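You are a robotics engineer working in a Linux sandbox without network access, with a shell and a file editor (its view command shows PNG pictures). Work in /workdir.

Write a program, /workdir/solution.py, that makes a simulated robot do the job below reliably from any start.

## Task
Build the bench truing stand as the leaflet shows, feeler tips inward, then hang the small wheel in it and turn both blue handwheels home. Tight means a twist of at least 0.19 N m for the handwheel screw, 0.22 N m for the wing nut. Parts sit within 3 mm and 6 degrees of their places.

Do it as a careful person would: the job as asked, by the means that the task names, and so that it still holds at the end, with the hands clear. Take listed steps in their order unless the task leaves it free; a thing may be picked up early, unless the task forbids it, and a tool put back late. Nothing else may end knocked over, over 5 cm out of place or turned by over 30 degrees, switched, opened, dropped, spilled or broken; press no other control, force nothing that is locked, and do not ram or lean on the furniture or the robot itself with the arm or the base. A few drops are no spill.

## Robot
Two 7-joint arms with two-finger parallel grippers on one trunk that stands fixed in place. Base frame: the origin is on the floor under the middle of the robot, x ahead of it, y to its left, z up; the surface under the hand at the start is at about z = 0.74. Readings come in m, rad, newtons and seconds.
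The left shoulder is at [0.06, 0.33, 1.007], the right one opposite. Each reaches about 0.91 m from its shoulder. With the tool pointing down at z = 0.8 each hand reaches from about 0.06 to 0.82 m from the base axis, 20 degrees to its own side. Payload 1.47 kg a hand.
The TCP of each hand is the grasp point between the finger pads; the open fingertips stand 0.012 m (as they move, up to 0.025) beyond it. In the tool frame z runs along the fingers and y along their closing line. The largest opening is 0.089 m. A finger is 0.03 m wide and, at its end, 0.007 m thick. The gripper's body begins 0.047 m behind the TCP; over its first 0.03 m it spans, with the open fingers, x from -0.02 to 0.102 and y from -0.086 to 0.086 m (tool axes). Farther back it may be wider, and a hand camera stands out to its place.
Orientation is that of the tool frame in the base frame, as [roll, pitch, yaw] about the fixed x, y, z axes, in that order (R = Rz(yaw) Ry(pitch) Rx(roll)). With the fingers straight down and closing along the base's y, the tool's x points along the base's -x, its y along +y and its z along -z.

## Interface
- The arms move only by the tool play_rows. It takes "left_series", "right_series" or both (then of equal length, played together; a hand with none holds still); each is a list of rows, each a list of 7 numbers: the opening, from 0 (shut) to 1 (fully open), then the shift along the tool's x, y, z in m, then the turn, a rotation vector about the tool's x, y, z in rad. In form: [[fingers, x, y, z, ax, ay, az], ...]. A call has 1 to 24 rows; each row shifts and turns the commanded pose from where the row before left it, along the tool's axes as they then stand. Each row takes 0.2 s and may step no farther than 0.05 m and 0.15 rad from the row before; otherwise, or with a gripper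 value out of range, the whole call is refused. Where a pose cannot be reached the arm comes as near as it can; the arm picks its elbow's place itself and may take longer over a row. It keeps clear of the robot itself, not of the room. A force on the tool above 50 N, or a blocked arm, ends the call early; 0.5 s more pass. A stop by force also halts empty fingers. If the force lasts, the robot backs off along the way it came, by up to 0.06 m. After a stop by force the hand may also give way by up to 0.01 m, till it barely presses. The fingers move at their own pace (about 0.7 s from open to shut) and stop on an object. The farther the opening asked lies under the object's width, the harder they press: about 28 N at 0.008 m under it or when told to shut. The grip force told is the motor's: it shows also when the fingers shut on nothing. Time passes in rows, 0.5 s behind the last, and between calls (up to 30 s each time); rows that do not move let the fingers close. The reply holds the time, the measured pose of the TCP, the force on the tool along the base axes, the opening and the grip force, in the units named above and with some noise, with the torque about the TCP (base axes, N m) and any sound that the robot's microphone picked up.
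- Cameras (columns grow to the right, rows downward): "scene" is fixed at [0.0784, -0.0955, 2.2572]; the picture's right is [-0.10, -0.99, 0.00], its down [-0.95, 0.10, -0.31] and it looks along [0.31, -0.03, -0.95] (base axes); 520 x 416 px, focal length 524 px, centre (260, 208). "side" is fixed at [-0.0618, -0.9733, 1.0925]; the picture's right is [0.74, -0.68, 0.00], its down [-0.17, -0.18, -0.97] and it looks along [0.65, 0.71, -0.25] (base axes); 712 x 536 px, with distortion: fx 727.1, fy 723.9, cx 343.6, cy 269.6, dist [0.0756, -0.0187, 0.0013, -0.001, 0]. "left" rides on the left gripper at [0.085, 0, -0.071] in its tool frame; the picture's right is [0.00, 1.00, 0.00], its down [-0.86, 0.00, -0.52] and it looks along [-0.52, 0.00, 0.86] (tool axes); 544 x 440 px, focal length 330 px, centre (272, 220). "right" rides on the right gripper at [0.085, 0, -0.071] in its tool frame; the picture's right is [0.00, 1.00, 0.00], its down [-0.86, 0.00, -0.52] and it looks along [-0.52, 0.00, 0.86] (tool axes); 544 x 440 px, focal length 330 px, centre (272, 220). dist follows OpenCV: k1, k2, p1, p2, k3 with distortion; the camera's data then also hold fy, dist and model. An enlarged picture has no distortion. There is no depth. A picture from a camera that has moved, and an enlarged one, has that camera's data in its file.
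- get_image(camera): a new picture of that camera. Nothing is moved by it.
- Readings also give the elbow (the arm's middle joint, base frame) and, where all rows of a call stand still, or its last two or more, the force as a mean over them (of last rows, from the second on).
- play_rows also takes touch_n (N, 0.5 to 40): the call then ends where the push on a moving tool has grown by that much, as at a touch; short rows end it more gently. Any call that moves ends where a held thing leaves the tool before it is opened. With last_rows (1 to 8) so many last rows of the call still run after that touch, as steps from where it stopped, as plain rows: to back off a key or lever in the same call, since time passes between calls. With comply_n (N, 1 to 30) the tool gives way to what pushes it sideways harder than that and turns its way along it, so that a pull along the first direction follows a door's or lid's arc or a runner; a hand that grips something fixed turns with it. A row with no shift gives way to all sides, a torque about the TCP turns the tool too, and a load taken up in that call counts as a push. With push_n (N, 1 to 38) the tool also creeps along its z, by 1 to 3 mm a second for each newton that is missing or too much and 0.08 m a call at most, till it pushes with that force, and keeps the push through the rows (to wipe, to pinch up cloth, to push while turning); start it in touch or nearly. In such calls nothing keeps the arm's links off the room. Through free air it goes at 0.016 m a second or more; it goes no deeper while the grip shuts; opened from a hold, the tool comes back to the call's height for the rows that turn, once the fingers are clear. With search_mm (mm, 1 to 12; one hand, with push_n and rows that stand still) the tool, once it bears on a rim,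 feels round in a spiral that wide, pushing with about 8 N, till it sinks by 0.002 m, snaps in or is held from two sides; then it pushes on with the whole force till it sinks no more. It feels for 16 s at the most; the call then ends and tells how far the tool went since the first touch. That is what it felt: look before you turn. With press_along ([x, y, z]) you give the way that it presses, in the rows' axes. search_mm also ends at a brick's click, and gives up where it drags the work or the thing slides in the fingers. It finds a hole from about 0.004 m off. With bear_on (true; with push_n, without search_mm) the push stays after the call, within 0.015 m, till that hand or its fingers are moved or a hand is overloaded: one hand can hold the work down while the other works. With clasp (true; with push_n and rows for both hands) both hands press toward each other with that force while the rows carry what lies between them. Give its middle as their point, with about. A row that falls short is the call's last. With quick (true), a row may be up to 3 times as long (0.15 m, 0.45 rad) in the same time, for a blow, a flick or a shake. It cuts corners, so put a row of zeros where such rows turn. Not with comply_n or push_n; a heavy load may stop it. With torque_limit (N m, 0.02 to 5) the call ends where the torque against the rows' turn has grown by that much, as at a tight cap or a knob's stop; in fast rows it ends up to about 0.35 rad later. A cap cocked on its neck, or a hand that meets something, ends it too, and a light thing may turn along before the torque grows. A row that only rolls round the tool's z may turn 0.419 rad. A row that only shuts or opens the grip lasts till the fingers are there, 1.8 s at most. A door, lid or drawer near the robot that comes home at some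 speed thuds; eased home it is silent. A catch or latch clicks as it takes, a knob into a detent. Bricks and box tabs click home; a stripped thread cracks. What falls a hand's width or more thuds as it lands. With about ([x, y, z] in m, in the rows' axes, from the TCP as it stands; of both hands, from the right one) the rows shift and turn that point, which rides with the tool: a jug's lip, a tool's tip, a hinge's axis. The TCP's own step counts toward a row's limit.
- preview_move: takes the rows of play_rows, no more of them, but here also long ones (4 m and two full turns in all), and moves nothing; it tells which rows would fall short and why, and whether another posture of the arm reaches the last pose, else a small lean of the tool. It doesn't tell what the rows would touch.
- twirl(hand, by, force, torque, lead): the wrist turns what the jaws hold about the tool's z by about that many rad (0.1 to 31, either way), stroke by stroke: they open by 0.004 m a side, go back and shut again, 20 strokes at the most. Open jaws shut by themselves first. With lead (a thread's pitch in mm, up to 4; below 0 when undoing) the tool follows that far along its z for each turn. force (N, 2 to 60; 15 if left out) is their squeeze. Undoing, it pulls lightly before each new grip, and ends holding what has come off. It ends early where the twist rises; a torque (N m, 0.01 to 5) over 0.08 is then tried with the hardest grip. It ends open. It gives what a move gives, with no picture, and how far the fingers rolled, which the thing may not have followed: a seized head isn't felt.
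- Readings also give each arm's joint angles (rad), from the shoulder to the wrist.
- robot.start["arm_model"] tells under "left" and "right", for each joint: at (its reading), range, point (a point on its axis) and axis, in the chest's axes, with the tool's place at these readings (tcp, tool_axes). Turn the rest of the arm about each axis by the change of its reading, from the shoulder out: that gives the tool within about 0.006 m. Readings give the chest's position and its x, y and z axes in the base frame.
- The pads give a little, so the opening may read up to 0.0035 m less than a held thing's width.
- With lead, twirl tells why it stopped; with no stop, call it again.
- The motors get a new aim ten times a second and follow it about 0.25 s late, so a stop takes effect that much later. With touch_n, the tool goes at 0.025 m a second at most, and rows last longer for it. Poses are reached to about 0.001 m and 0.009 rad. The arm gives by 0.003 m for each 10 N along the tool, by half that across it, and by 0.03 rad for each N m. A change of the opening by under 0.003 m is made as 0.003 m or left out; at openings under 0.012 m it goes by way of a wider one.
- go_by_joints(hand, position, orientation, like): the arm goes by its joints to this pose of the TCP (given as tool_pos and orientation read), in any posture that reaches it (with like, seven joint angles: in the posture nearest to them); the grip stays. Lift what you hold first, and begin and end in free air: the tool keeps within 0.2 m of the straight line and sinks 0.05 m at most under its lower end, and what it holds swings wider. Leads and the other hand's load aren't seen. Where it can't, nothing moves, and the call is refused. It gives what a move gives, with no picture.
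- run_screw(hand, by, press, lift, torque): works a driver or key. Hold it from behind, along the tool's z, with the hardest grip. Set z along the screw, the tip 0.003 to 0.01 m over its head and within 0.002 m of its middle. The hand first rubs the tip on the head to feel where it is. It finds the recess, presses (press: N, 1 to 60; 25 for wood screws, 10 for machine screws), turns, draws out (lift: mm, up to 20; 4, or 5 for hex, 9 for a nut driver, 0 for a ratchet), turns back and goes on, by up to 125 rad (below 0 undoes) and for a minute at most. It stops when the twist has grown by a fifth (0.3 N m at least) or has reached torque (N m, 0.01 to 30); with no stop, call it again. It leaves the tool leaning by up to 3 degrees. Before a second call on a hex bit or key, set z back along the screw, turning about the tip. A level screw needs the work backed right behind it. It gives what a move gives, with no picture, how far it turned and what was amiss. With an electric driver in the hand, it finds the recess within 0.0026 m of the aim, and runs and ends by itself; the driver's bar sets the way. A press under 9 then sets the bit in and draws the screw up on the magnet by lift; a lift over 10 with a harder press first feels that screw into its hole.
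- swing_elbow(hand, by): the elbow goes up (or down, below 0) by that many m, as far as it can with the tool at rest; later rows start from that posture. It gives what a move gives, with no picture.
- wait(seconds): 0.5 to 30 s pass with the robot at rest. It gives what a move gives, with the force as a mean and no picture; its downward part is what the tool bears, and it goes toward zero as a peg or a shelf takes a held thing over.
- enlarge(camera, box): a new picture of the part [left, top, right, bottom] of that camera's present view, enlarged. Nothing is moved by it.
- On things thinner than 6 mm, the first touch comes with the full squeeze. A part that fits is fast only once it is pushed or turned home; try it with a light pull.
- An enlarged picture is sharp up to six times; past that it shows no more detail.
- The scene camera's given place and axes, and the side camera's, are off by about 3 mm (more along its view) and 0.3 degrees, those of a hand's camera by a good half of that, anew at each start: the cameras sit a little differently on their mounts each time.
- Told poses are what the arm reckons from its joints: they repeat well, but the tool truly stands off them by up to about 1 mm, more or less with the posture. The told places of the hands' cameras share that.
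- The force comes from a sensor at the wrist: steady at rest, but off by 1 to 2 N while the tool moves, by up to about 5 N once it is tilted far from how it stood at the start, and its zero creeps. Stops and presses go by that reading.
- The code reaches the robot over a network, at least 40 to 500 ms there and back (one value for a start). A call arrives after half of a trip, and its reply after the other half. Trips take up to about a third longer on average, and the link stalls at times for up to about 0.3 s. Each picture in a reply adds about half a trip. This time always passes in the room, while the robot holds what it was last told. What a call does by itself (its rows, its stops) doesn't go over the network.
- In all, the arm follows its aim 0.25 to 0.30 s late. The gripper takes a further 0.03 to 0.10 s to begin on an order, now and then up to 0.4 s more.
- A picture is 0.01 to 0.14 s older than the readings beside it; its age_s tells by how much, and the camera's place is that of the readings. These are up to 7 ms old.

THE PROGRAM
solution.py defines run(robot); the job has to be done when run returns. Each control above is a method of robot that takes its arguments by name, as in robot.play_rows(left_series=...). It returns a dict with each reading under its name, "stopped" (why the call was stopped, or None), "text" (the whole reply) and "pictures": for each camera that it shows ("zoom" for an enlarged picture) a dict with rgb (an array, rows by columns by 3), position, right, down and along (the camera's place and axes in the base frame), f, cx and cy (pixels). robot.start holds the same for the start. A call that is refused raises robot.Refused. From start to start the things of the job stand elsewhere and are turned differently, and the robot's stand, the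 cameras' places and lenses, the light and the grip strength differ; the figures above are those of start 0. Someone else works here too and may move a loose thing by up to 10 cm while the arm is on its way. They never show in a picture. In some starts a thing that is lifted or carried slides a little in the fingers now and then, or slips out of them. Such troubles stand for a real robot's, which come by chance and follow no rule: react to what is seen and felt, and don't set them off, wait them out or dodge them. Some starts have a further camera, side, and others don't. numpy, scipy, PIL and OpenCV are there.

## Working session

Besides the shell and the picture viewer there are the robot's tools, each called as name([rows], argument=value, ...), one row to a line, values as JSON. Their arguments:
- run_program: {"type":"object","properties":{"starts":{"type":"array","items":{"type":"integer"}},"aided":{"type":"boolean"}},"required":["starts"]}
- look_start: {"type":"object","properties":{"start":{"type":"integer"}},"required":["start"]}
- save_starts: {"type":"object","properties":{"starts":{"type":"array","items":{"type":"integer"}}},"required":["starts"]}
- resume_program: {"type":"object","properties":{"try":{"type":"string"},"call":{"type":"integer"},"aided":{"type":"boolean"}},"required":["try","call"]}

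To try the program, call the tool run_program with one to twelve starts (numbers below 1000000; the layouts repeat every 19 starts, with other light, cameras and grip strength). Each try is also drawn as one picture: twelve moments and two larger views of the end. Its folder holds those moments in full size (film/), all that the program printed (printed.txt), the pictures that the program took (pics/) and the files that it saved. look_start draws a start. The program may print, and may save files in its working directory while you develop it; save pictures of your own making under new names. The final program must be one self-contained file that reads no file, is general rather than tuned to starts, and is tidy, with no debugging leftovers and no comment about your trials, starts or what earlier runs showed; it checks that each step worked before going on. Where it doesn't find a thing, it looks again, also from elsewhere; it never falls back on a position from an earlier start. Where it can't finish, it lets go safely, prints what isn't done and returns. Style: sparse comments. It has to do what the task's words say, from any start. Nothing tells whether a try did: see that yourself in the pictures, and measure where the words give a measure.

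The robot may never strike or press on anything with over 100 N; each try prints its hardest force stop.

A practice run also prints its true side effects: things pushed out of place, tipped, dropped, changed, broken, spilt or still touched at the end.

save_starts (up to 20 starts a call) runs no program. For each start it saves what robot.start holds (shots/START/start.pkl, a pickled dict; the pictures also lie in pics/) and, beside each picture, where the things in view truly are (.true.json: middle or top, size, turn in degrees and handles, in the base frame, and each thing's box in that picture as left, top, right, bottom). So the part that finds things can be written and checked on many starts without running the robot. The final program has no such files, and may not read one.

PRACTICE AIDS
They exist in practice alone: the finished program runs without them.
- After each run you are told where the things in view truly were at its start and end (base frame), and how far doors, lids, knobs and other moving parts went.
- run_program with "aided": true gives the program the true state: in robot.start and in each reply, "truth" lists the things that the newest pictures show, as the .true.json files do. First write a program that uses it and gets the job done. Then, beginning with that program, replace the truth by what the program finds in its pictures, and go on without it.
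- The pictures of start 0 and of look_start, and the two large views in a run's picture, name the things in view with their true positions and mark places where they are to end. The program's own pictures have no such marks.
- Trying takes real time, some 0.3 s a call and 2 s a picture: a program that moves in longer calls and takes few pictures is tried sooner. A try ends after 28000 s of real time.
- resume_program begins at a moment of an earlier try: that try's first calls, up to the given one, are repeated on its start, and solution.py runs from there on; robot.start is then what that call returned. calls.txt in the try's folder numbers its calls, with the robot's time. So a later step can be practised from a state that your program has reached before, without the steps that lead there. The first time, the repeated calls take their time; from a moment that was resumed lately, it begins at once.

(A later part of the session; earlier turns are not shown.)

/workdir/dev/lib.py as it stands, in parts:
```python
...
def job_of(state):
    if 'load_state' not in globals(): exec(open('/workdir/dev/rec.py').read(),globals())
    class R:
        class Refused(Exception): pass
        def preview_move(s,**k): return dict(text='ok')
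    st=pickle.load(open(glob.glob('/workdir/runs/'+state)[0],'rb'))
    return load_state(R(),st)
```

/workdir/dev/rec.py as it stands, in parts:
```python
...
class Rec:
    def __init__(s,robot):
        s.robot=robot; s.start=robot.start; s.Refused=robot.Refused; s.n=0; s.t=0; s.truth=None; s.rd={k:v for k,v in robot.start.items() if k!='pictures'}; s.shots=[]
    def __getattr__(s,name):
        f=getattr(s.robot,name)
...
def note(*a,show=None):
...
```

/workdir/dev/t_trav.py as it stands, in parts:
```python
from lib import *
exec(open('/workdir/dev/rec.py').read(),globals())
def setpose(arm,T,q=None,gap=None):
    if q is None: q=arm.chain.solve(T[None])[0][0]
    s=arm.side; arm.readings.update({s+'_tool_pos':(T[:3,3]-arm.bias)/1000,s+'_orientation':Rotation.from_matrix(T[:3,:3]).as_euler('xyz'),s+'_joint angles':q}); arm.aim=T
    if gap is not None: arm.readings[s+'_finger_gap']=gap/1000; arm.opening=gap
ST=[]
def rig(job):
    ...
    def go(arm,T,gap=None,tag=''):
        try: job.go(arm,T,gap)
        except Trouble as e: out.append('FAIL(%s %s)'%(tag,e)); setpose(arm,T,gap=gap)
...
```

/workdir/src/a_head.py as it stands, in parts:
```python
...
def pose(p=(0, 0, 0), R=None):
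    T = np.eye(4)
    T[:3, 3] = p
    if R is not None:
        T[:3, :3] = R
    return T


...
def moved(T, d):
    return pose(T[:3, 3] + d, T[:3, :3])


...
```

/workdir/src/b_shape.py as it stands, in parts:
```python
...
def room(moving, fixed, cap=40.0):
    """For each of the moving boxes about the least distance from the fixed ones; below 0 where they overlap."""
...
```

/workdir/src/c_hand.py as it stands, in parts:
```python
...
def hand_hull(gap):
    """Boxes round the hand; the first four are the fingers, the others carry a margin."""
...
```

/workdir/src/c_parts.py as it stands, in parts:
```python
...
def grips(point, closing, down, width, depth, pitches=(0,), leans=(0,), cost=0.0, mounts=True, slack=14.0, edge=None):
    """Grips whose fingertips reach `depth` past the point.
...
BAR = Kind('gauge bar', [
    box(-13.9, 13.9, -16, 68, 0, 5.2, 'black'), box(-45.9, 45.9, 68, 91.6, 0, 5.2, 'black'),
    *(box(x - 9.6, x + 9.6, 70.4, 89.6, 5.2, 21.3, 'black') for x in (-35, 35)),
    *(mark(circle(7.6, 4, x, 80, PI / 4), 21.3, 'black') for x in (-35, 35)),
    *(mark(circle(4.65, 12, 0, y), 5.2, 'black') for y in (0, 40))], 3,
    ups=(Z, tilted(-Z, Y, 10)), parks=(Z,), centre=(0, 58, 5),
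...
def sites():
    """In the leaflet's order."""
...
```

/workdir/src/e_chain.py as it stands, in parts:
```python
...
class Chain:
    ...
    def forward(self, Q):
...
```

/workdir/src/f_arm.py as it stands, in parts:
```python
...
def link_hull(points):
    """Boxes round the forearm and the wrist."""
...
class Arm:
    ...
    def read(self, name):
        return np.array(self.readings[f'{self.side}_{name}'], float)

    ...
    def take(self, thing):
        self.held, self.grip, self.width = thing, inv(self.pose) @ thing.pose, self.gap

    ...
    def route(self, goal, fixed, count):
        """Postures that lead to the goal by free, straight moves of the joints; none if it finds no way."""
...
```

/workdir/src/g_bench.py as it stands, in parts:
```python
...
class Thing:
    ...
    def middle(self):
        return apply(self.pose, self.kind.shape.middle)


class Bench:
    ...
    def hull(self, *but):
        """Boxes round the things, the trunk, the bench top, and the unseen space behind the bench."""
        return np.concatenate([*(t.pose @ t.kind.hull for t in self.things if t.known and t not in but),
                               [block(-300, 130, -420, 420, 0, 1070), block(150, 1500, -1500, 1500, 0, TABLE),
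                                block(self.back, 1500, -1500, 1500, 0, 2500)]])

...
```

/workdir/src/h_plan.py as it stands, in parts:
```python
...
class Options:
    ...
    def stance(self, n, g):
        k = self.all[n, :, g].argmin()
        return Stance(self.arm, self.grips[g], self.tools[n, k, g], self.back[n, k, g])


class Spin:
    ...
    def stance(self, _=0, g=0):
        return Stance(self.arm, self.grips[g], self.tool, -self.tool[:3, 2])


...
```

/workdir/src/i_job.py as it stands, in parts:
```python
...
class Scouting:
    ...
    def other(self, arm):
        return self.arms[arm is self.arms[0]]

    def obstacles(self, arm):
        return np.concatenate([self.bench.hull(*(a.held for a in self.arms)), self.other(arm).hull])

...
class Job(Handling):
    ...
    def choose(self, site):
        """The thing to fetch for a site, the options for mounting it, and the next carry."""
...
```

run_program(starts=[39,40,41,42,43,45], aided=true)

```text
start 39: the program ran to its end; ended at 1125 s after 641 calls; force stops 1, the hardest at 50 N; side effects: none; picture: runs/031_start39/film.png
truly, at the start (base frame, m): stand base middle [0.369, 0.045, 0.762], turned -91.0 degrees; stand upright middle [0.43, -0.244, 0.823], turned 3.0 degrees; stand upright middle [0.482, 0.346, 0.823], turned -3.0 degrees; stud washer middle [0.572, -0.325, 0.759], turned -93.0 degrees; stud washer middle [0.517, -0.322, 0.759], turned -93.0 degrees; stud washer middle [0.462, -0.319, 0.759], turned -93.0 degrees; gauge bar middle [0.286, -0.393, 0.751], turned 171.0 degrees; rim feeler middle [0.396, -0.371, 0.785], turned -3.0 degrees; rim feeler middle [0.399, -0.315, 0.785], turned -3.0 degrees; small spoked wheel middle [0.516, 0.465,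 0.858], turned 175.0 degrees; wing nut middle [0.651, -0.202, 0.748], turned 145.0 degrees; wing nut middle [0.64, -0.356, 0.748], turned 138.0 degrees; wing nut middle [0.603, -0.419, 0.748], turned 50.0 degrees; handwheel screw middle [0.305, -0.211, 0.773], turned -161.0 degrees; handwheel screw middle [0.294, 0.349, 0.773], turned -18.0 degrees; wing nut board middle [0.486, -0.348, 0.754], turned -93.0 degrees
truly, at the end (base frame, m): stand base middle [0.369, 0.045, 0.762], turned -91.0 degrees; stand upright middle [0.427, -0.066, 0.849], turned 89.0 degrees; stand upright middle [0.432, 0.153, 0.849], turned -91.0 degrees; stud washer middle [0.289, 0.047, 0.773], turned 178.0 degrees; stud washer middle [0.425, -0.107, 0.773], turned -76.0 degrees; stud washer middle [0.432, 0.193, 0.773], turned 14.0 degrees; gauge bar middle [0.327, 0.046, 0.777], turned -91.0 degrees; rim feeler middle [0.369, 0.017, 0.807], turned -92.0 degrees; rim feeler middle [0.369, 0.073, 0.807], turned 88.0 degrees; small spoked wheel middle [0.428, 0.044, 0.916], turned -1.0 degrees; wing nut middle [0.432, 0.193, 0.785], turned 113.0 degrees; wing nut middle [0.425, -0.106, 0.785], turned 23.0 degrees; wing nut middle [0.289, 0.047, 0.785], turned 26.0 degrees; handwheel screw middle [0.426, -0.055, 0.914], turned 153.0 degrees; handwheel screw middle [0.431, 0.131, 0.916], turned -1.0 degrees; screw cradle middle [0.297, 0.355, 0.758], turned 63.0 degrees
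FAILED  [1. 0. 0.]].

start 40: the program ran to its end; ended at 269 s after 144 calls; force stops 1, the hardest at 50 N; side effects: ts washer2 on the floor; picture: runs/031_start40/film.png
truly, at the start (base frame, m): stand base middle [0.497, 0.088, 0.762], turned -91.0 degrees; stand upright middle [0.591, -0.186, 0.823], turned 10.0 degrees; stand upright middle [0.547, 0.35, 0.823], turned 17.0 degrees; stud washer middle [0.665, -0.267, 0.759], turned -90.0 degrees; stud washer middle [0.61, -0.267, 0.759], turned -90.0 degrees; stud washer middle [0.555, -0.267, 0.759], turned -90.0 degrees; gauge bar middle [0.469, -0.439, 0.751], turned 32.0 degrees; rim feeler middle [0.491, -0.323, 0.785], turned 0.0 degrees; rim feeler middle [0.491, -0.267, 0.785], turned 0.0 degrees; small spoked wheel middle [0.628, 0.497, 0.858], turned -176.0 degrees; wing nut middle [0.69, -0.163, 0.748], turned 73.0 degrees; wing nut middle [0.725, -0.324, 0.748], turned 124.0 degrees; wing nut middle [0.336, -0.246, 0.748], turned 86.0 degrees; handwheel screw middle [0.403, -0.234, 0.773], turned 178.0 degrees; handwheel screw middle [0.392, 0.353, 0.773], turned 21.0 degrees; screw cradle middle [0.401, -0.241, 0.758], turned -99.0 degrees
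truly, at the end (base frame, m): 
FAILED <run_path>.Trouble: the left arm did not arrive (stopped (left hand): the force on the tool passed its limit at 50 N (the readings are from after the stop); the commanded pose is now the measured one)

start 41: the program ran to its end; ended at 612 s after 280 calls; force stops 0; side effects: none; picture: runs/031_start41/film.png
truly, at the start (base frame, m): stand base middle [0.426, -0.02, 0.762], turned -93.0 degrees; stand upright middle [0.466, -0.268, 0.823], turned -2.0 degrees; stand upright middle [0.488, 0.278, 0.823], turned -28.0 degrees; stud washer middle [0.632, -0.374, 0.759], turned -92.0 degrees; stud washer middle [0.577, -0.372, 0.759], turned -92.0 degrees; stud washer middle [0.522, -0.37, 0.759], turned -92.0 degrees; gauge bar middle [0.33, -0.43, 0.751], turned -39.0 degrees; rim feeler middle [0.456, -0.423, 0.785], turned -2.0 degrees; rim feeler middle [0.459, -0.367, 0.785], turned -2.0 degrees; small spoked wheel middle [0.522, 0.43, 0.858], turned -164.0 degrees; wing nut middle [0.699, -0.39, 0.748], turned -81.0 degrees; wing nut middle [0.569, -0.45, 0.758], turned 11.0 degrees; wing nut middle [0.439, -0.516, 0.748], turned 77.0 degrees; handwheel screw middle [0.356, -0.282, 0.773], turned -172.0 degrees; handwheel screw middle [0.321, 0.276, 0.773], turned -17.0 degrees; wing nut board middle [0.546, -0.399, 0.754], turned -92.0 degrees
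truly, at the end (base frame, m): stand base middle [0.426, -0.02, 0.762], turned -93.0 degrees; stand upright middle [0.466, -0.268, 0.823], turned -2.0 degrees; stand upright middle [0.471, 0.088, 0.779], turned -162.0 degrees; stud washer middle [0.632, -0.374, 0.759], turned -92.0 degrees; stud washer middle [0.577, -0.372, 0.759], turned -92.0 degrees; stud washer middle [0.522, -0.37, 0.759], turned -92.0 degrees; gauge bar middle [0.33, -0.43, 0.751], turned -39.0 degrees; rim feeler middle [0.456, -0.423, 0.785], turned -2.0 degrees; rim feeler middle [0.459, -0.367, 0.785], turned -2.0 degrees; small spoked wheel middle [0.522, 0.43, 0.858], turned -164.0 degrees; wing nut middle [0.699, -0.39, 0.748], turned -81.0 degrees; wing nut middle [0.569, -0.45, 0.758], turned 11.0 degrees; wing nut middle [0.439, -0.516, 0.748], turned 77.0 degrees; handwheel screw middle [0.356, -0.282, 0.773], turned -172.0 degrees; handwheel screw middle [0.321, 0.276, 0.773], turned -17.0 degrees; wheel chock middle [0.522, 0.43, 0.761], turned -74.0 degrees
FAILED <run_path>.Trouble: the upright is nowhere to be seen

start 42: the program ran to its end; ended at 911 s after 646 calls; force stops 4, the hardest at 50 N; side effects: none; picture: runs/031_start42/film.png
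truly, at the start (base frame, m): stand base middle [0.421, 0.112, 0.762], turned -90.0 degrees; stand upright middle [0.611, -0.176, 0.823], turned 0.0 degrees; stand upright middle [0.524, 0.385, 0.823], turned 24.0 degrees; stud washer middle [0.615, -0.267, 0.759], turned -90.0 degrees; stud washer middle [0.56, -0.267, 0.759], turned -90.0 degrees; stud washer middle [0.505, -0.267, 0.759], turned -90.0 degrees; gauge bar middle [0.334, -0.401, 0.751], turned 36.0 degrees; rim feeler middle [0.441, -0.323, 0.785], turned 0.0 degrees; rim feeler middle [0.441, -0.267, 0.785], turned 0.0 degrees; small spoked wheel middle [0.465, 0.528, 0.858], turned 175.0 degrees; wing nut middle [0.646, -0.379, 0.748], turned -168.0 degrees; wing nut middle [0.427, -0.224, 0.748], turned 131.0 degrees; wing nut middle [0.67, -0.242, 0.748], turned -71.0 degrees; handwheel screw middle [0.309, -0.152, 0.773], turned -179.0 degrees; handwheel screw middle [0.35, 0.369, 0.773], turned 3.0 degrees; leaflet middle [0.656, 0.11, 0.873], turned -87.0 degrees
truly, at the end (base frame, m): stand base middle [0.421, 0.112, 0.762], turned -90.0 degrees; stand upright middle [0.481, 0.003, 0.849], turned -98.0 degrees; stand upright middle [0.48, 0.222, 0.849], turned 98.0 degrees; stud washer middle [0.48, -0.038, 0.773], turned 43.0 degrees; stud washer middle [0.48, 0.262, 0.773], turned -89.0 degrees; stud washer middle [0.543, -0.32, 0.751], turned -109.0 degrees; gauge bar middle [0.379, 0.112, 0.777], turned -90.0 degrees; rim feeler middle [0.447, -0.322, 0.785], turned 2.0 degrees; rim feeler middle [0.446, -0.266, 0.785], turned 2.0 degrees; small spoked wheel middle [0.465, 0.528, 0.858], turned 175.0 degrees; wing nut middle [0.646, -0.379, 0.748], turned -168.0 degrees; wing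 nut middle [0.427, -0.223, 0.748], turned 138.0 degrees; wing nut middle [0.67, -0.242, 0.748], turned -71.0 degrees; handwheel screw middle [0.309, -0.152, 0.773], turned -179.0 degrees; handwheel screw middle [0.35, 0.369, 0.773], turned 3.0 degrees; wheel chock middle [0.465, 0.528, 0.761], turned -96.0 degrees
FAILED <run_path>.Trouble: the washer cannot be taken

start 43: the program ran to its end; ended at 1095 s after 812 calls; force stops 5, the hardest at 50 N; side effects: none; picture: runs/031_start43/film.png
truly, at the start (base frame, m): stand base middle [0.419, 0.001, 0.762], turned -85.0 degrees; stand upright middle [0.546, -0.3, 0.823], turned 2.0 degrees; stand upright middle [0.658, 0.243, 0.823], turned 1.0 degrees; stud washer middle [0.615, -0.367, 0.759], turned -90.0 degrees; stud washer middle [0.56, -0.367, 0.759], turned -90.0 degrees; stud washer middle [0.505, -0.367, 0.759], turned -90.0 degrees; gauge bar middle [0.337, -0.418, 0.751], turned 73.0 degrees; rim feeler middle [0.441, -0.423, 0.785], turned 0.0 degrees; rim feeler middle [0.441, -0.367, 0.785], turned 0.0 degrees; small spoked wheel middle [0.537, 0.407, 0.858], turned -157.0 degrees; wing nut middle [0.432, -0.493, 0.748], turned 69.0 degrees; wing nut middle [0.425, -0.27, 0.748], turned 79.0 degrees; wing nut middle [0.687, -0.314, 0.748], turned -165.0 degrees; handwheel screw middle [0.331, -0.269, 0.773], turned 167.0 degrees; handwheel screw middle [0.361, 0.269, 0.773], turned 5.0 degrees; screw cradle middle [0.328, -0.275, 0.758], turned -110.0 degrees
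truly, at the end (base frame, m): stand base middle [0.419, 0.001, 0.762], turned -85.0 degrees; stand upright middle [0.488, -0.103, 0.849], turned -169.0 degrees; stand upright middle [0.47, 0.114, 0.849], turned 179.0 degrees; stud washer middle [0.615, -0.367, 0.759], turned -90.0 degrees; stud washer middle [0.56, -0.367, 0.759], turned -90.0 degrees; stud washer middle [0.551, -0.309, 0.741], turned -95.0 degrees; gauge bar middle [0.377, -0.002, 0.777], turned -85.0 degrees; rim feeler middle [0.441, -0.423, 0.785], turned 0.0 degrees; rim feeler middle [0.441, -0.367, 0.785], turned 0.0 degrees; small spoked wheel middle [0.537, 0.407, 0.858], turned -157.0 degrees; wing nut middle [0.432, -0.493, 0.748], turned 69.0 degrees; wing nut middle [0.425, -0.27, 0.748], turned 79.0 degrees; wing nut middle [0.687, -0.314, 0.748], turned -165.0 degrees; handwheel screw middle [0.331, -0.269, 0.773], turned 167.0 degrees; handwheel screw middle [0.361, 0.269, 0.773], turned 5.0 degrees; wheel chock middle [0.537, 0.407, 0.761], turned -68.0 degrees
FAILED <run_path>.Trouble: the washer cannot be taken

start 45: the program ran to its end; ended at 1569 s after 771 calls; force stops 2, the hardest at 50 N; side effects: none; picture: runs/031_start45/film.png
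truly, at the start (base frame, m): stand base middle [0.442, -0.054, 0.762], turned -90.0 degrees; stand upright middle [0.549, -0.325, 0.823], turned -4.0 degrees; stand upright middle [0.54, 0.242, 0.823], turned 3.0 degrees; stud washer middle [0.612, -0.45, 0.759], turned -100.0 degrees; stud washer middle [0.558, -0.44, 0.759], turned -100.0 degrees; stud washer middle [0.504, -0.43, 0.759], turned -100.0 degrees; gauge bar middle [0.325, -0.518, 0.751], turned -9.0 degrees; rim feeler middle [0.431, -0.474, 0.785], turned -10.0 degrees; rim feeler middle [0.441, -0.419, 0.785], turned -10.0 degrees; small spoked wheel middle [0.563, 0.372, 0.858], turned -162.0 degrees; wing nut middle [0.685, -0.505, 0.748], turned -20.0 degrees; wing nut middle [0.449, -0.291, 0.748], turned -69.0 degrees; wing nut middle [0.711, -0.45, 0.748], turned 11.0 degrees; handwheel screw middle [0.342, -0.379, 0.773], turned -151.0 degrees; handwheel screw middle [0.353, 0.209, 0.773], turned -1.0 degrees; screw cradle middle [0.344, -0.386, 0.758], turned -68.0 degrees
truly, at the end (base frame, m): stand base middle [0.442, -0.054, 0.762], turned -90.0 degrees; stand upright middle [0.502, -0.164, 0.849], turned 89.0 degrees; stand upright middle [0.502, 0.055, 0.849], turned -95.0 degrees; stud washer middle [0.361, -0.054, 0.773], turned 135.0 degrees; stud washer middle [0.502, -0.204, 0.773], turned 104.0 degrees; stud washer middle [0.501, 0.096, 0.773], turned -151.0 degrees; gauge bar middle [0.4, -0.054, 0.777], turned -91.0 degrees; rim feeler middle [0.441, -0.083, 0.807], turned -91.0 degrees; rim feeler middle [0.442, -0.026, 0.807], turned 90.0 degrees; small spoked wheel middle [0.502, -0.054, 0.916], turned 180.0 degrees; wing nut middle [0.362, -0.054, 0.785], turned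 -154.0 degrees; wing nut middle [0.502, 0.096, 0.785], turned -66.0 degrees; wing nut middle [0.502, -0.204, 0.785], turned 27.0 degrees; handwheel screw middle [0.362, -0.432, 0.778], turned 109.0 degrees; handwheel screw middle [0.502, 0.042, 0.914], turned -157.0 degrees; screw cradle middle [0.342, -0.375, 0.758], turned -74.0 degrees
FAILED  [1. 0. 0.]].
```

```bash
cd /workdir; for s in 39 45; do echo "== $s"; grep -A40 Traceback runs/031_start$s/log.txt | grep -E "line|Error|\[" | tail -12 | cut -c1-160; done; ./lg 031:39 560 650 150; echo; ./lg 031:40 100 150 160
```

```text
== 39
    swept = sweep(kind, views[v], free[v], np.r_[p[:2], z], rests, span, yaws, count + 1)
  File "solution.py", line 818, in sweep
  File "solution.py", line 818, in <genexpr>
  File "solution.py", line 322, in alike
  File "solution.py", line 104, in apart
    return norm(A[:3, 3] - B[:3, 3]), norm(rotvec(A[:3, :3].T @ B[:3, :3]))
  File "solution.py", line 76, in rotvec
    return Rotation.from_matrix(R[:3, :3]).as_rotvec()
  File "scipy/spatial/transform/_rotation.pyx", line 1143, in scipy.spatial.transform._rotation.Rotation.from_matrix
ValueError: Non-positive determinant (left-handed or null coordinate frame) in rotation matrix 0: [[0. 0. 0.]
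 [0. 0. 0.]
 [1. 0. 0.]].
== 45
    swept = sweep(kind, views[v], free[v], np.r_[p[:2], z], rests, span, yaws, count + 1)
  File "solution.py", line 818, in sweep
  File "solution.py", line 818, in <genexpr>
  File "solution.py", line 322, in alike
  File "solution.py", line 104, in apart
    return norm(A[:3, 3] - B[:3, 3]), norm(rotvec(A[:3, :3].T @ B[:3, :3]))
  File "solution.py", line 76, in rotvec
    return Rotation.from_matrix(R[:3, :3]).as_rotvec()
  File "scipy/spatial/transform/_rotation.pyx", line 1143, in scipy.spatial.transform._rotation.Rotation.from_matrix
ValueError: Non-positive determinant (left-handed or null coordinate frame) in rotation matrix 0: [[0. 0. 0.]
 [0. 0. 0.]
 [1. 0. 0.]].

565 in 25.42 (0.8 25.4 -0.3) (0.7 -0.5 -0.7); 
566 row 2 (left hand): the force on the tool passed its limit at 50 N (the readings are from after the stop); felt -0.72 (-1.4 -0.7 -4.3) (0.4 -0.7 -2.3); 
568 spin left 1.04 3.84; 
571 stand 0.58 (-0.4 0.1 -0.8) -0.10; mounted 0.60 2.02 (-0.4 0.9 -3.6) 3.71 ERR (0.8 0.8 -4.3); 
578 gripped 54.70 -0.87 0.00 (-0.2 -0 -0.3) (-0.9 -0.5 0.8) 0.00 (-0.5 0.3 0.2 2.4 1.3 1.6 2); 
579 started 3.14 (0.4 0.8 0) (1.2 -0.1 -2.5) 0.05 (-0.6 0.4 0.3 2.4 1.2 1.6 -1.1); 
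598 === site 13; plan handwheel left 19 True; 
603 relocate handwheel 0.70 (1.1 0.3 0.2) 1.14 ERR (5.7 -2 -2.1); 
611 gripped handwheel 54.10 (0.2 -0.9 -0.4) (0.5 -1 -0.1); 
615 held 0.49 0.62 (0.3 0.1 -1.1) (-0 0.2 -0); stand 0.49 (-0.2 -1.5 -0.3) 0.02; aim (-0.1 -1.2 -0.5) ERR (-0.2 -0.2 -1.1) B (0.2 -0 0.7); 
622 in -0.24 (-0.1 0.2 -0.2) (1.8 -1.3 -0.3); 
624 spin right 1.87 3.84; 
631 stand 0.50 (-0.4 -1 -1.2) 0.03; mounted 0.27 0.23 (0.1 0.8 -0.9) 1.83 ERR (0.8 3.9 0.5); TROUBLE the handwheel is not at its place; === site trouble; 
635 seek handwheel (427 -52 916) (); 
637 seek handwheel (427 -52 916) (); 
639 Traceback (most recent call last):; ValueError: Non-positive determinant (left-handed or null coordinate frame) in rotation matrix 0: [(0 0 0); (0 0 0); (1 0 0)].; 


102 seek gauge bar (425 -9 765) [(((427 -8 771)), ((-0 0 1)))]; plan gauge bar left 0 True; 
108 relocate gauge bar 0.22 (-3.3 1.8 0) 1.99; searched 0.43 (-6.3 4.8 0); 
109 TROUBLE the left arm did not arrive (None); === site trouble; plan gauge bar left 0 True; 
111 relocate gauge bar 0.13 (-0.8 0.1 -0) 1.02; searched 0.43 (-23.1 0.6 -0); plan gauge bar left 0 True; 
113 relocate gauge bar 0.41 (-2.8 0.1 -0) 1.01; searched 0.52 (-3.1 -0.3 11); TROUBLE no hand can bring the gauge bar to its place; === site trouble; 
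119 seek gauge bar (403 -2 767) [(((187 171 745)), ((-0 0.2 -1)))]; TROUBLE no hand can bring the gauge bar to its place; === site trouble; 
125 seek gauge bar (187 171 745) (); 
128 seek gauge bar (187 171 745) (); 
134 seek gauge bar (187 171 745) [(((409 -7 771)), ((0 0 1)))]; plan gauge bar left 0 True; 
141 reply go_by_joints stopped (left hand): the force on the tool passed its limit at 50 N (the readings are from after the stop); TROUBLE the left arm did not arrive (stopped (left hand): the force on the tool passed its limit at 50 N (the readings are from after the stop); the commanded p; === site trouble; Traceback (most recent call last):; <run_path>.Trouble: the left arm did not arrive (stopped (left hand): the force on the tool passed its limit at 50 N (the readings are from after the stop); the; 
```

```bash
cd /workdir; ./lg 031:40 0 102 200
```

```text
14 pegs (0.9 0.9 0.8 0 0 0); stock () 835.77 (('bas' 496 88 763) ('lea' 719 128 873) ('tra' 578 -295 754) ('gau' 468 -438 751) ('upr' 547 350 823) ('upr' 590 -186 823) ('fee' 489 -323 785) ('fee' 489 -267 785) ('was' 609 -266 759; === site 0; plan upright left 3 True; 
18 relocate upright 0.71 (0.4 -0.2 -0) 0.23 ERR (0.2 0.9 -0.1); 
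21 gripped upright 40.90 (0 -0.1 0.2) (-0.3 0.6 0.4); 
25 held 0.50 0.51 (-0.5 -0.3 0.1) (-0.1 -0 -0.3); stand 0.64 (1.3 -0.6 0.2) 0.03; aim (1.2 -1.1 0.8) ERR (-0 0 -0.4) B (0.2 -0.4 1.2); 
32 in -0.03 (0.1 0.6 -0) (-0.3 0 -2.2); 
35 stand 0.79 (-0 0.1 0.7) 0.17; mounted 0.34 0.04 (0.1 -0.1 -0.4) 0.21 ERR (0.2 0.3 0.2); === site 1; plan upright right 4 True; 
41 relocate upright 0.42 (-0.3 1.2 0) 0.16 ERR (-1.3 2.5 -0.2); searched 0.42 (-0.3 1.2 0) ERR (-1.3 2.5 -0.2); 
50 gripped upright 40.90 (-0.2 0.9 -0.1) (0.4 0.4 0); 
54 held 0.50 0.51 (0.3 0.6 0.1) (0.2 -0.6 0.2); stand 0.66 (-2.8 1.4 -0.2) -0.19; aim (-3 2.1 -1) ERR (-2 1.1 -0.6) B (-1.8 1.1 0.8); 
63 in 18.43 (0.3 -0.8 18.4) (0.3 0.2 -2.7); 
64 row 2 (right hand): sank; felt 0.43 (3 0.8 0.4) (-0.2 -0.4 -1.8); 
67 stand 0.66 (-0 -0.2 -0.1) 0.04; mounted 0.26 0.63 (-1 -0.2 -1.9) 1.20 ERR (-2.1 0.5 -2.4); === site 2; plan gauge bar right 1 True; 
71 relocate gauge bar 0.60 (0.5 0.3 0.1) 0.17 ERR (-14.2 9.8 -0.5); 
80 gripped gauge bar 28.00 (-0.1 0.3 -0.2) (0.3 -0.1 -0.1); 
85 reply go_by_joints stopped (right hand): the held thing left the tool; TROUBLE the gauge bar has left the fingers; === site trouble; 
92 seek gauge bar (441 65 840) [(((446 -8 771)), ((-0 -0 1)))]; plan gauge bar left 0 True; 
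95 relocate gauge bar 0.10 (0.1 1.5 -0) 0.21 ERR (22 0.8 -12.4); searched 0.40 (-23.8 0.1 8.8) ERR (3.3 -1.7 -10.7); TROUBLE no hand can bring the gauge bar to its place; === site trouble; 
96 reply go_by_joints  {'heard': 'thud'}; 
102 seek gauge bar (425 -9 765) [(((427 -8 771)), ((-0 0 1)))]; plan gauge bar left 0 True; 
```

View /workdir/runs/031_start40/film.png

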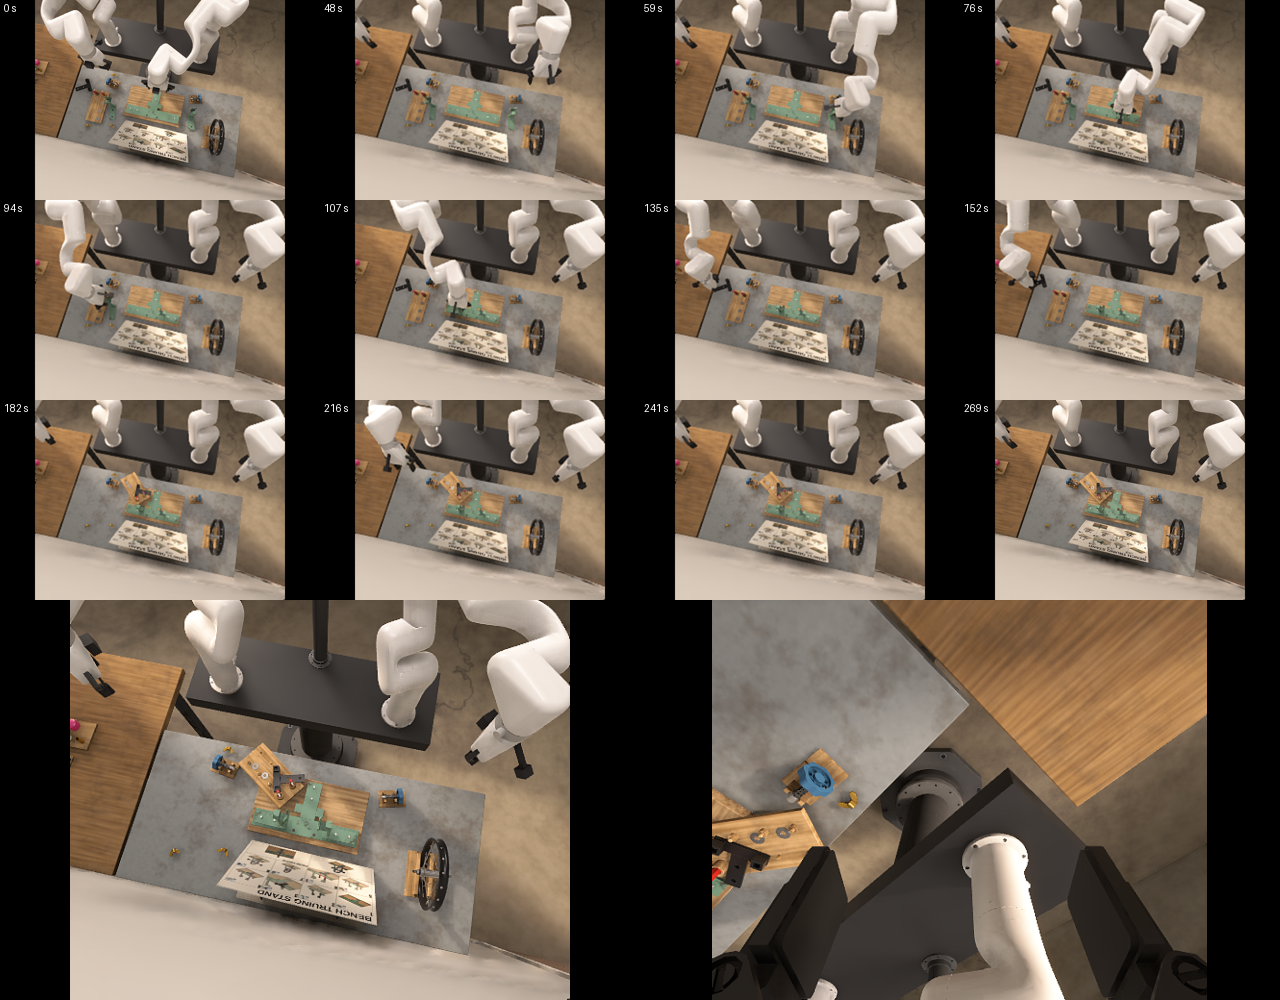

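```bash
cd /workdir; ls runs/031_start40 | tr '\n' ' '; ls runs/031_start40/film; ls runs/ | tail -8; find runs -name "calls*" | tail -3
```

```text
calls.txt film film.png log.txt ov_0018_relocate.png ov_0025_aim.png ov_0035_mounted.png ov_0041_relocate.png ov_0041_searched.png ov_0054_aim.png ov_0067_mounted.png ov_0071_relocate.png ov_0092_seek.png ov_0095_relocate.png ov_0095_searched.png ov_0102_seek.png ov_0108_relocate.png ov_0108_searched.png ov_0111_relocate.png ov_0111_searched.png ov_0113_relocate.png ov_0113_searched.png ov_0119_seek.png ov_0125_seek.png ov_0128_seek.png ov_0134_seek.png pics printed.txt shots.pkl solution.py state_0_14.pkl state_1_35.pkl state_2_67.pkl state_trouble_109.pkl state_trouble_113.pkl state_trouble_119.pkl state_trouble_141.pkl state_trouble_85.pkl state_trouble_95.pkl 00_0s.png
01_48s.png
02_59s.png
03_76s.png
04_94s.png
05_107s.png
06_135s.png
07_152s.png
08_182s.png
09_216s.png
10_241s.png
11_269s.png
029_start0
030_start0
031_start39
031_start40
031_start41
031_start42
031_start43
031_start45
runs/008_start4/calls.txt
runs/028_start44/calls.txt
runs/008_start9/calls.txt
```

```bash
cd /workdir; sed -n 78,88p runs/031_start40/calls.txt | cut -c1-420; ./mm 2 1 031_start40/ov_0071* 031_start40/ov_0092* 031_start40/film/07* 031_start40/film/08*
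```

```text
78 143.8 s play_rows
79 144.7 s play_rows
80 145.7 s play_rows
81 147.2 s play_rows
82 151.7 s go_by_joints
83 154.2 s go_by_joints
84 156.8 s go_by_joints
85 158.0 s go_by_joints
86 159.3 s go_by_joints
87 162.4 s go_by_joints
88 165.4 s go_by_joints
['ov_0071_relocate.png', 'ov_0092_seek.png', '07_152s.png', '08_182s.png']
```

View /tmp/m.png

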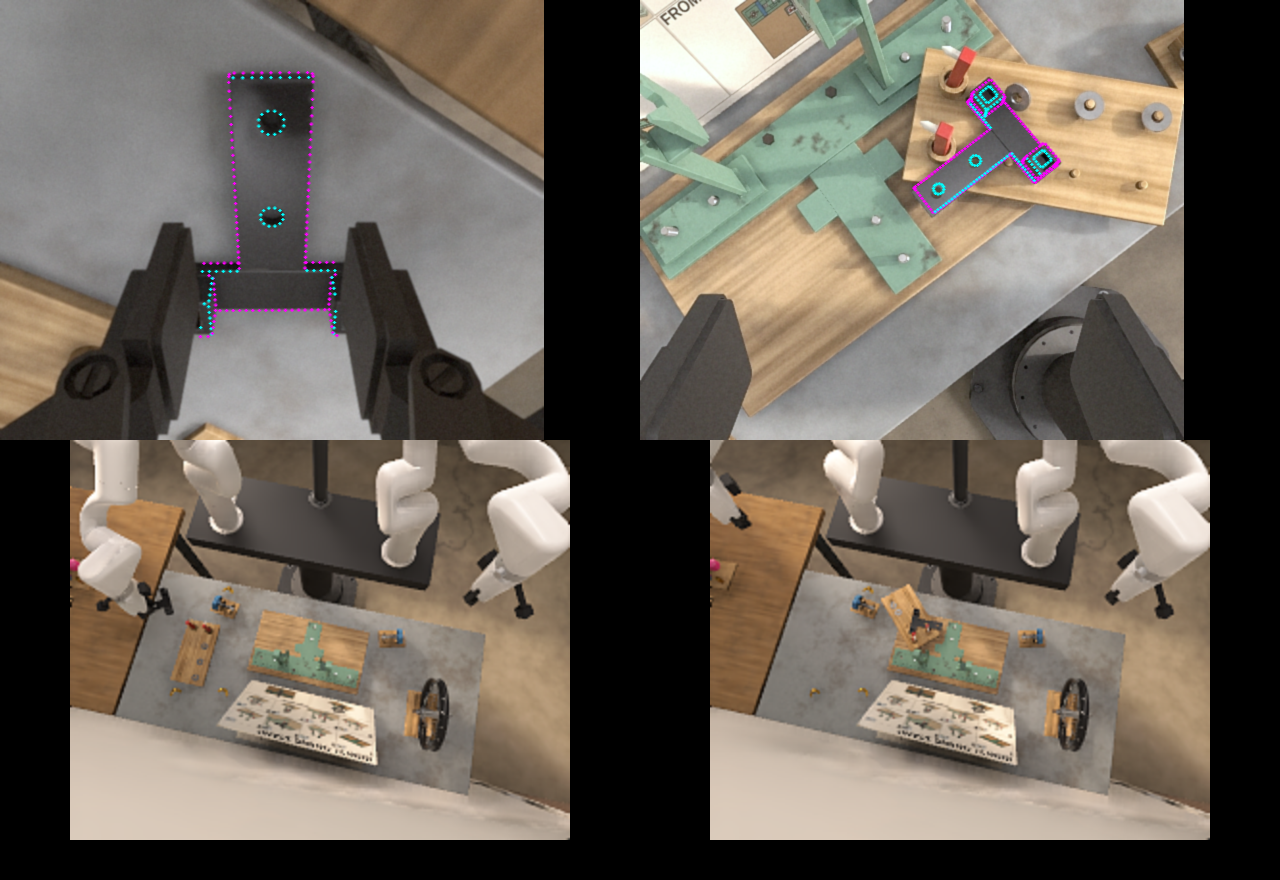

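```bash
cd /workdir; python3 - <<'E'
import re
s=open('dev/rec.py').read()
s=s.replace("s.shots=[]\n","s.shots=[]; s.calls=[]\n")
s=s.replace("            ex={a:b","            s.calls.append(dict(n=s.n,name=name,k=k,stopped=r.get('stopped'),rd={a:b for a,b in r.items() if a.startswith(('left','right')) or a=='t'}))\n            if s.n%10==0 or r.get('stopped'): pickle.dump(s.calls,open('calls.pkl','wb'))\n            ex={a:b")
open('dev/rec.py','w').write(s)
E
cat > dev/t_r1.py <<'E'
from t_trav import *
job=job_of('031_start40/state_2_67*'); site=job.sites[2]; B=job.bench
for t in B.things: print(t.kind.name,t.middle.round(),t.known,end='; ')
th,E,(take,put,place)=job.choose(site); arm=take.arm; g=BAR.grips.index(take.grip); G=take.grip
rig(job); setpose(job.other(arm),job.other(arm).berth); job.other(arm).parked=True
for seed in range(6):
    import lib; lib.dice=np.random.default_rng(seed)
    setpose(arm,take.tool,gap=G.width); arm.take(th); setpose(arm,moved(take.tool,30*Z)); st=E[1].stance(0,g)
    P=[]; h=arm.hop; arm.hop=lambda T,q:(P.append(T[:3,3].round().tolist()),h(T,q))
    job.go(arm,moved(st.tool,29*Z)); arm.hop=h
    print('\n',take.tool[:3,3].round(),P,[f.min().round() for f in ST[-1]['free']])
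E
cd dev; python3 t_r1.py
cat > x7.py <<'E'
arm=job.arms[1]; note('at',arm.pose[:3,3],arm.joints,arm.gap,arm.force)
E
```

```text
base [495.  89. 763.] True; leaflet [719. 128. 873.] True; tray [ 578. -295.  754.] True; gauge bar [ 468. -438.  751.] True; upright [557. 197. 849.] True; upright [553. -21. 849.] True; feeler [ 489. -323.  785.] True; feeler [ 489. -267.  785.] True; washer [ 609. -266.  759.] True; washer [ 554. -266.  759.] True; washer [ 663. -267.  759.] True; wheel [628. 497. 858.] True; chock [628. 497. 762.] True; handwheel [392. 354. 773.] True; cradle [389. 365. 758.] True; handwheel [ 402. -233.  773.] True; cradle [ 400. -244.  758.] True; wing nut [ 335. -245.  748.] True; wing nut [ 689. -163.  748.] True; wing nut [ 723. -324.  748.] True; 
 [ 476. -451.  765.] [[490.0, -462.0, 850.0], [528.0, -196.0, 860.0], [403.0, 65.0, 870.0], [437.0, 90.0, 820.0]] [np.float32(20.0), np.float32(8.0), np.float32(6.0), np.float32(9.0)]

 [ 476. -451.  765.] [[511.0, -427.0, 869.0], [518.0, -179.0, 905.0], [386.0, 44.0, 944.0], [437.0, 90.0, 820.0]] [np.float32(20.0), np.float32(21.0), np.float32(21.0), np.float32(9.0)]

 [ 476. -451.  765.] [[476.0, -451.0, 855.0], [521.0, -198.0, 854.0], [408.0, 60.0, 848.0], [437.0, 90.0, 820.0]] [np.float32(20.0), np.float32(9.0), np.float32(7.0), np.float32(9.0)]

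 [ 476. -451.  765.] [[476.0, -451.0, 855.0], [550.0, -190.0, 922.0], [437.0, 90.0, 990.0], [437.0, 90.0, 820.0]] [np.float32(20.0), np.float32(20.0), np.float32(12.0), np.float32(9.0)]

 [ 476. -451.  765.] [[474.0, -464.0, 838.0], [556.0, -197.0, 911.0], [437.0, 90.0, 990.0], [437.0, 90.0, 820.0]] [np.float32(20.0), np.float32(11.0), np.float32(8.0), np.float32(9.0)]

 [ 476. -451.  765.] [[476.0, -451.0, 855.0], [506.0, -202.0, 861.0], [388.0, 37.0, 864.0], [437.0, 90.0, 820.0]] [np.float32(20.0), np.float32(12.0), np.float32(16.0), np.float32(9.0)]
```

```bash
cd /workdir/dev; cat >> t_r1.py <<'E'
def who(arm,Q):
    tools,_,pts=arm.chain.forward(Q); load=arm.grip@arm.held.kind.hull if arm.held else np.zeros((0,4,4))
    mv=np.concatenate([tools[:,None]@np.concatenate([hand_hull(arm.gap),load]),link_hull(pts)],1); out=[]
    groups=[(t.kind.name,t.pose@t.kind.hull) for t in B.things if t is not arm.held]+list(zip(('trunk','table','back'),B.hull()[-3:,None]))+[('other',job.other(arm).hull)]
    for n,h in groups:
        r=room(mv,h); i,j=np.unravel_index(r.argmin(),r.shape)
        if r.min()<36: out.append('%s/%d@%d:%.0f'%(n,j,i,r.min()))
    return out
for seed in (0,2):
    lib.dice=np.random.default_rng(seed)
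    setpose(arm,take.tool,gap=G.width); arm.take(th); setpose(arm,moved(take.tool,30*Z))
    Q=arm.route(moved(st.tool,29*Z),job.obstacles(arm),20); print(Q)
    for a,b in zip(Q,Q[1:]): print(who(arm,np.linspace(a,b,40)))
E
python3 t_r1.py | tail -16
```

```text
 [ 476. -451.  765.] [[476.0, -451.0, 855.0], [506.0, -202.0, 861.0], [388.0, 37.0, 864.0], [437.0, 90.0, 820.0]] [np.float32(20.0), np.float32(12.0), np.float32(16.0), np.float32(9.0)]
[[-0.28  0.18  0.    2.38  0.    0.58  0.74]
 [-0.3   0.12  0.    2.25  0.    0.79  0.72]
 [ 0.86  0.25 -0.    2.04 -0.    0.79 -2.27]
 [ 0.84  0.49 -0.    1.83 -0.    0.83 -2.29]]
['tray/13@0:20', 'table/12@0:30']
['upright/13@34:6', 'feeler/13@5:8', 'feeler/13@14:12', 'handwheel/13@12:31']
['base/12@39:9', 'upright/13@39:28', 'upright/13@39:28']
[[-0.28  0.18  0.    2.38  0.    0.58  0.74]
 [-0.28  0.05  0.    2.34  0.    0.76  0.74]
 [ 0.84  0.32 -0.    1.99 -0.    0.84 -2.28]
 [ 0.84  0.49 -0.    1.83 -0.    0.83 -2.29]]
['tray/13@0:20', 'table/12@0:30']
['upright/13@34:7', 'feeler/13@17:10', 'feeler/13@20:9', 'handwheel/13@19:29']
['base/12@39:9', 'upright/13@39:28', 'upright/13@39:28']
```

```bash
cd /workdir; ./lg 031:43 85 260 130 | cut -c1-330
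```

```text
85 TROUBLE the upright does not go in; === site trouble; 
88 held 0.17 0.18 (-0.8 -0 -0) (-0.1 -0.2 0.3); 
89 TROUBLE the right arm did not arrive (None); === site trouble; 
91 held 0.14 0.16 (-1.1 0.1 -0) (-0.1 -0.2 0.7); 
92 TROUBLE the right arm did not arrive (None); === site trouble; 
94 held 0.13 0.11 (-1.2 0 -0) (-0 -0.1 0.8); 
97 set down True (40 40 40 40) (1.8 4.5 20.6) (-0.7 1.7 -2.7) ERR (-0.5 3 18.2); 
100 relocate upright 0.04 (0.1 1 0) 1.72 ERR (-1.7 10.1 -3.3); searched 0.44 (-0.2 -8.6 0) ERR (-1.8 -0.3 -3.3); plan upright right 4 True; 
103 relocate upright 0.46 (-0.7 0.6 0) 0.24 ERR (-2.5 0.1 -3.3); searched 0.46 (-0.7 0.6 0) ERR (-2.5 0.1 -3.3); 
111 gripped upright 41.60 (-0.3 -0.1 -0.5) (0.4 1.5 0.6); 
115 held 0.42 0.44 (1 -0.7 0) (-0.4 -0 0.1); stand 0.63 (0.1 -0.2 -0.3) 0.02; aim (-0.8 -1.1 -0.4) ERR (3.4 -0 4.4) B (0.6 0.1 0.7); 
121 in 5.10 (0 -0.5 5.1) (-0.8 1.2 -2.1); 
124 wiggled 5.00 (-0.7 -0.8 5) (-0.4 1.4 -2.4); 
127 held 0.39 0.47 (-0.2 -0.2 0) (0 0.3 0.1); stand 0.64 (0.1 -0.2 -0.3) -0.05; aim (0.5 -0.3 0.1) ERR (4 0.4 4.2) B (0.8 -0.1 0.7); 
130 in 4.84 (0.1 0.2 4.8) (-0.9 0.4 -2.4); 
133 wiggled 4.84 (-0.2 0.2 4.8) (-0.7 1.6 -1.6); 
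136 held 0.39 0.47 (-0 -0.1 0) (0 0.6 0.1); stand 0.61 (0 -0.3 -0.2) 0.03; aim (0.2 -0.4 0.2) ERR (4 -0.1 5) B (0.8 -0.4 0.8); 
143 in 4.76 (-0.2 -0 4.8) (-0.2 1.8 -2.9); 
146 wiggled 4.76 (-0.6 -0.1 4.8) (-1 1.9 -1.7); 
147 TROUBLE the upright does not go in; === site trouble; 
150 held 0.29 0.45 (-0.3 0.4 10.1) (-0.2 -1.9 -0.5); 
152 set down False (40 40 40 40) (0.1 -0.3 -2.2) (-0.6 1.4 -4.6) ERR (1.5 2.2 -5.3); 
155 relocate upright 0.61 (-1.3 1.4 -0.1) 0.42 ERR (1.7 0.8 -0.4); plan upright right 4 True; 
158 relocate upright 0.62 (0.7 -0.4 0) 0.11 ERR (2.4 0.5 -0.4); 
167 gripped upright 40.90 (-0.1 -0.2 0.3) (-0.3 1.5 -0.3); 
171 held 0.46 0.47 (0.4 0.4 0.1) (0.2 0.1 0.2); stand 0.59 (-0.3 0.9 -0.3) -0.05; aim (-0.6 1.3 -0.1) ERR (2.1 -0.5 -0.6) B (0.6 0.5 0.7); 
177 in -0.21 (-0.3 -0 -0.2) (-0.8 1.1 -1.9); 
180 stand 0.78 (0.2 -0.2 0.1) 0.03; mounted 0.26 0.55 (0.1 -0.2 -1.6) 0.13 ERR (1.5 -0.2 -1.6); === site 2; plan gauge bar right 1 True; 
185 relocate gauge bar 0.65 (0.3 0.2 0) 0.12 ERR (-3.5 11.9 -0.4); 
194 gripped gauge bar 28.10 (-1 0.2 -0.2) (-0.9 1.2 -0.2); 
200 held 0.64 0.64 (-1 -0.2 0.1) (-0.1 -0.1 -0.1); stand 0.43 (1 -1 -0.8) 0.00; aim (0.1 -0.9 -0.8) ERR (2.5 3.1 -0.3) B (1.9 -0.7 0.2); 
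208 in 10.09 (-0.3 0.3 10.1) (-0.8 1.2 -2.7); 
211 wiggled 4.09 (-0.5 0.2 4.1) (-1.2 0.7 -2.7); 
214 stand 0.73 (-0.8 -0.2 -0.9) -0.09; mounted 0.65 0.62 (0.8 0.6 -0.4) 0.20 ERR (3 2.4 -1.7); === site 3; plan washer right 2 True; 
219 relocate washer 0.73 (0.3 -0.4 -0) 0.01 ERR (0.9 -0.2 -0.1); 
228 gripped washer 23.10 (0.7 0.4 -0.1) (-0.4 0.9 0.4); 
230 reply go_by_joints stopped (right hand): the held thing left the tool; TROUBLE the washer has left the fingers; === site trouble; 
233 seek washer (540 -282 817) [(((533 -310 741)), ((-0 0 1)))]; plan washer right 6 True; 
236 relocate washer 0.73 (0.2 0.5 -0) 0.01 ERR (0.3 -0.5 -0.1); 
244 floor (-0.4 0.3 -3.6) (-0.7 1 0.4); 
245 gripped washer 14.50 (1.1 0.2 -1.4) (-0.2 0.7 4); 
247 plan washer right 6 True; 
249 relocate washer 0.67 (-0.2 0.9 -0) 0.03 ERR (0.1 0.4 -0.1); 
253 floor (0.3 0.1 -3.6) (-0.8 0.9 0.3); 
254 gripped washer 13.50 (0.8 -0.1 -1.4) (0.1 1.4 3.7); 
256 plan washer right 6 True; 
258 relocate washer 0.13 (2.3 -1.2 0) 0.02 ERR (8.4 -0.9 -0.1); searched 0.68 (-5.3 -0 -0) ERR (0.8 0.4 -0.1); 
```

```bash
cd /workdir; ./lg 031:42 95 260 130 | cut -c1-330
```

```text
97 held 0.57 0.78 (-0.3 0.1 0.3) (-0 3.5 -0.3); stand 0.51 (0.8 -0.1 -0.5) -0.07; aim (-0.7 -0.2 0.5) ERR (-0.4 0.8 -3.1) B (0.2 0.8 0.5); 
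99 held 0.80 0.80 (-0.1 -0 0) (-0.1 0 0); stand 0.63 (0.8 -0.1 -1) 0.04; aim (0.7 0 -0.5) ERR (-0.1 1.1 -0.5) B (1 0.8 0); 
107 in 10.90 (-0.4 0.3 10.9) (-0.5 0 -3); 
110 wiggled 1.00 (-0.4 -0.3 1) (-0.1 -0.2 -2.1); 
113 stand 0.74 (-1 0 -0.9) -0.14; mounted 0.73 0.85 (0.7 0.3 0.2) 0.33 ERR (0.6 1.4 -1); === site 3; plan washer left 5 True; 
123 relocate washer 0.67 (1.1 0.9 -0) 0.05 ERR (0.9 1.7 -0.1); 
130 gripped washer 22.30 (0.2 -0 0.2) (0.5 -0.1 0.1); 
132 reply go_by_joints stopped (left hand): the held thing left the tool; TROUBLE the washer has left the fingers; === site trouble; 
136 seek washer (506 -266 788) (); 
143 seek washer (506 -266 788) (); 
145 seek washer (506 -266 788) (); 
147 seek washer (506 -266 788) [(((514 -270 751)), ((0.1 0.1 1)))]; plan washer left 4 True; 
155 relocate washer 0.72 (-0.5 -2.7 0) 0.00 ERR (-0.7 -1.7 -0.1); 
162 gripped washer 23.20 (0.4 0.1 0.1) (0.3 -0.1 0); 
167 held 0.62 0.62 (0.3 0.7 0.1) (-0.1 0.1 -0); stand 0.49 (-0.7 -3.1 -0) -0.02; aim (-0.4 -2.4 0.8) ERR (-0.5 -2.3 0.2) B (-0.7 -2.4 1); 
173 in -1.41 (-0.4 0.3 -1.4) (1.2 -0.2 0); 
176 stand 0.52 (0.1 0.2 0.2) -0.09; mounted 0.72 0.75 (-0.4 0.6 0.2) 0.55 ERR (-0 -1.6 0.3); === site 4; plan washer right 2 True; 
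182 relocate washer 0.74 (0.6 0.1 -0) 0.02 ERR (0.2 0.9 -0.1); 
191 gripped washer 23.90 (0.3 -0.4 -0.2) (0 0 0.1); 
195 held 0.69 0.69 (0.1 -0 0.1) (0 0.2 0); stand 0.56 (0.3 2.5 -1.4) 0.00; aim (0.3 2.5 -1.5) ERR (-0.2 1 -0.6) B (-0.6 0.4 -0.4); 
201 in 0.40 (-0.5 -0.1 0.4) (-1 -0.1 1.7); 
204 stand 0.51 (0.2 0.1 -1.4) 0.15; mounted 0.71 0.80 (-0.4 0.2 1.4) 0.18 ERR (-0.1 0.6 -0.1); === site 5; TROUBLE no hand can bring the washer to its place; === site trouble; 
207 seek washer (514 -270 751) [(((545 -314 751)), ((0 -0 1)))]; plan washer right 6 True; 
210 relocate washer 0.72 (0.4 -0.2 -0) 0.01 ERR (-0.4 0.7 -0); 
217 floor (0.1 0.5 -1.9) (-0.7 0.4 0.3); 
218 row 1 (right hand): the force on the tool passed its limit at 50 N (the readings are from after the stop); gripped washer 14.00 (0.5 0.5 0.6) (-0.6 1 3.1); 
220 plan washer right 6 True; 
222 relocate washer 0.68 (-2.5 -4 -0) 0.00 ERR (0.1 0.6 -0); 
232 floor (0.3 -0.1 -1.7) (0.1 0.3 0.3); 
233 row 1 (right hand): the force on the tool passed its limit at 50 N (the readings are from after the stop); gripped washer 12.40 (0.4 -0.5 0.8) (-0.2 0.3 0.5); 
235 plan washer right 6 True; 
237 relocate washer 0.68 (1 -0.5 0) 0.00 ERR (0.1 1.2 -0); 
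247 floor (0.1 0.2 -1.8) (-0.4 0.3 0.6); 
248 row 1 (right hand): the force on the tool passed its limit at 50 N (the readings are from after the stop); gripped washer 20.70 (0.9 1.1 0.7) (-0.7 0.7 2.3); 
249 TROUBLE the washer has left the fingers; === site trouble; 
252 seek washer (544 -317 780) [(((545 -318 751)), ((-0 0 1)))]; plan washer right 6 True; 
255 relocate washer 0.65 (0.1 -0.5 -0) 0.01 ERR (-0.4 0.6 -0); 
259 floor (0.4 -0 -1.7) (-0.4 0.4 0.4); 
260 gripped washer 13.60 (0.8 -0.2 0.7) (-0.2 0.1 4); 
```

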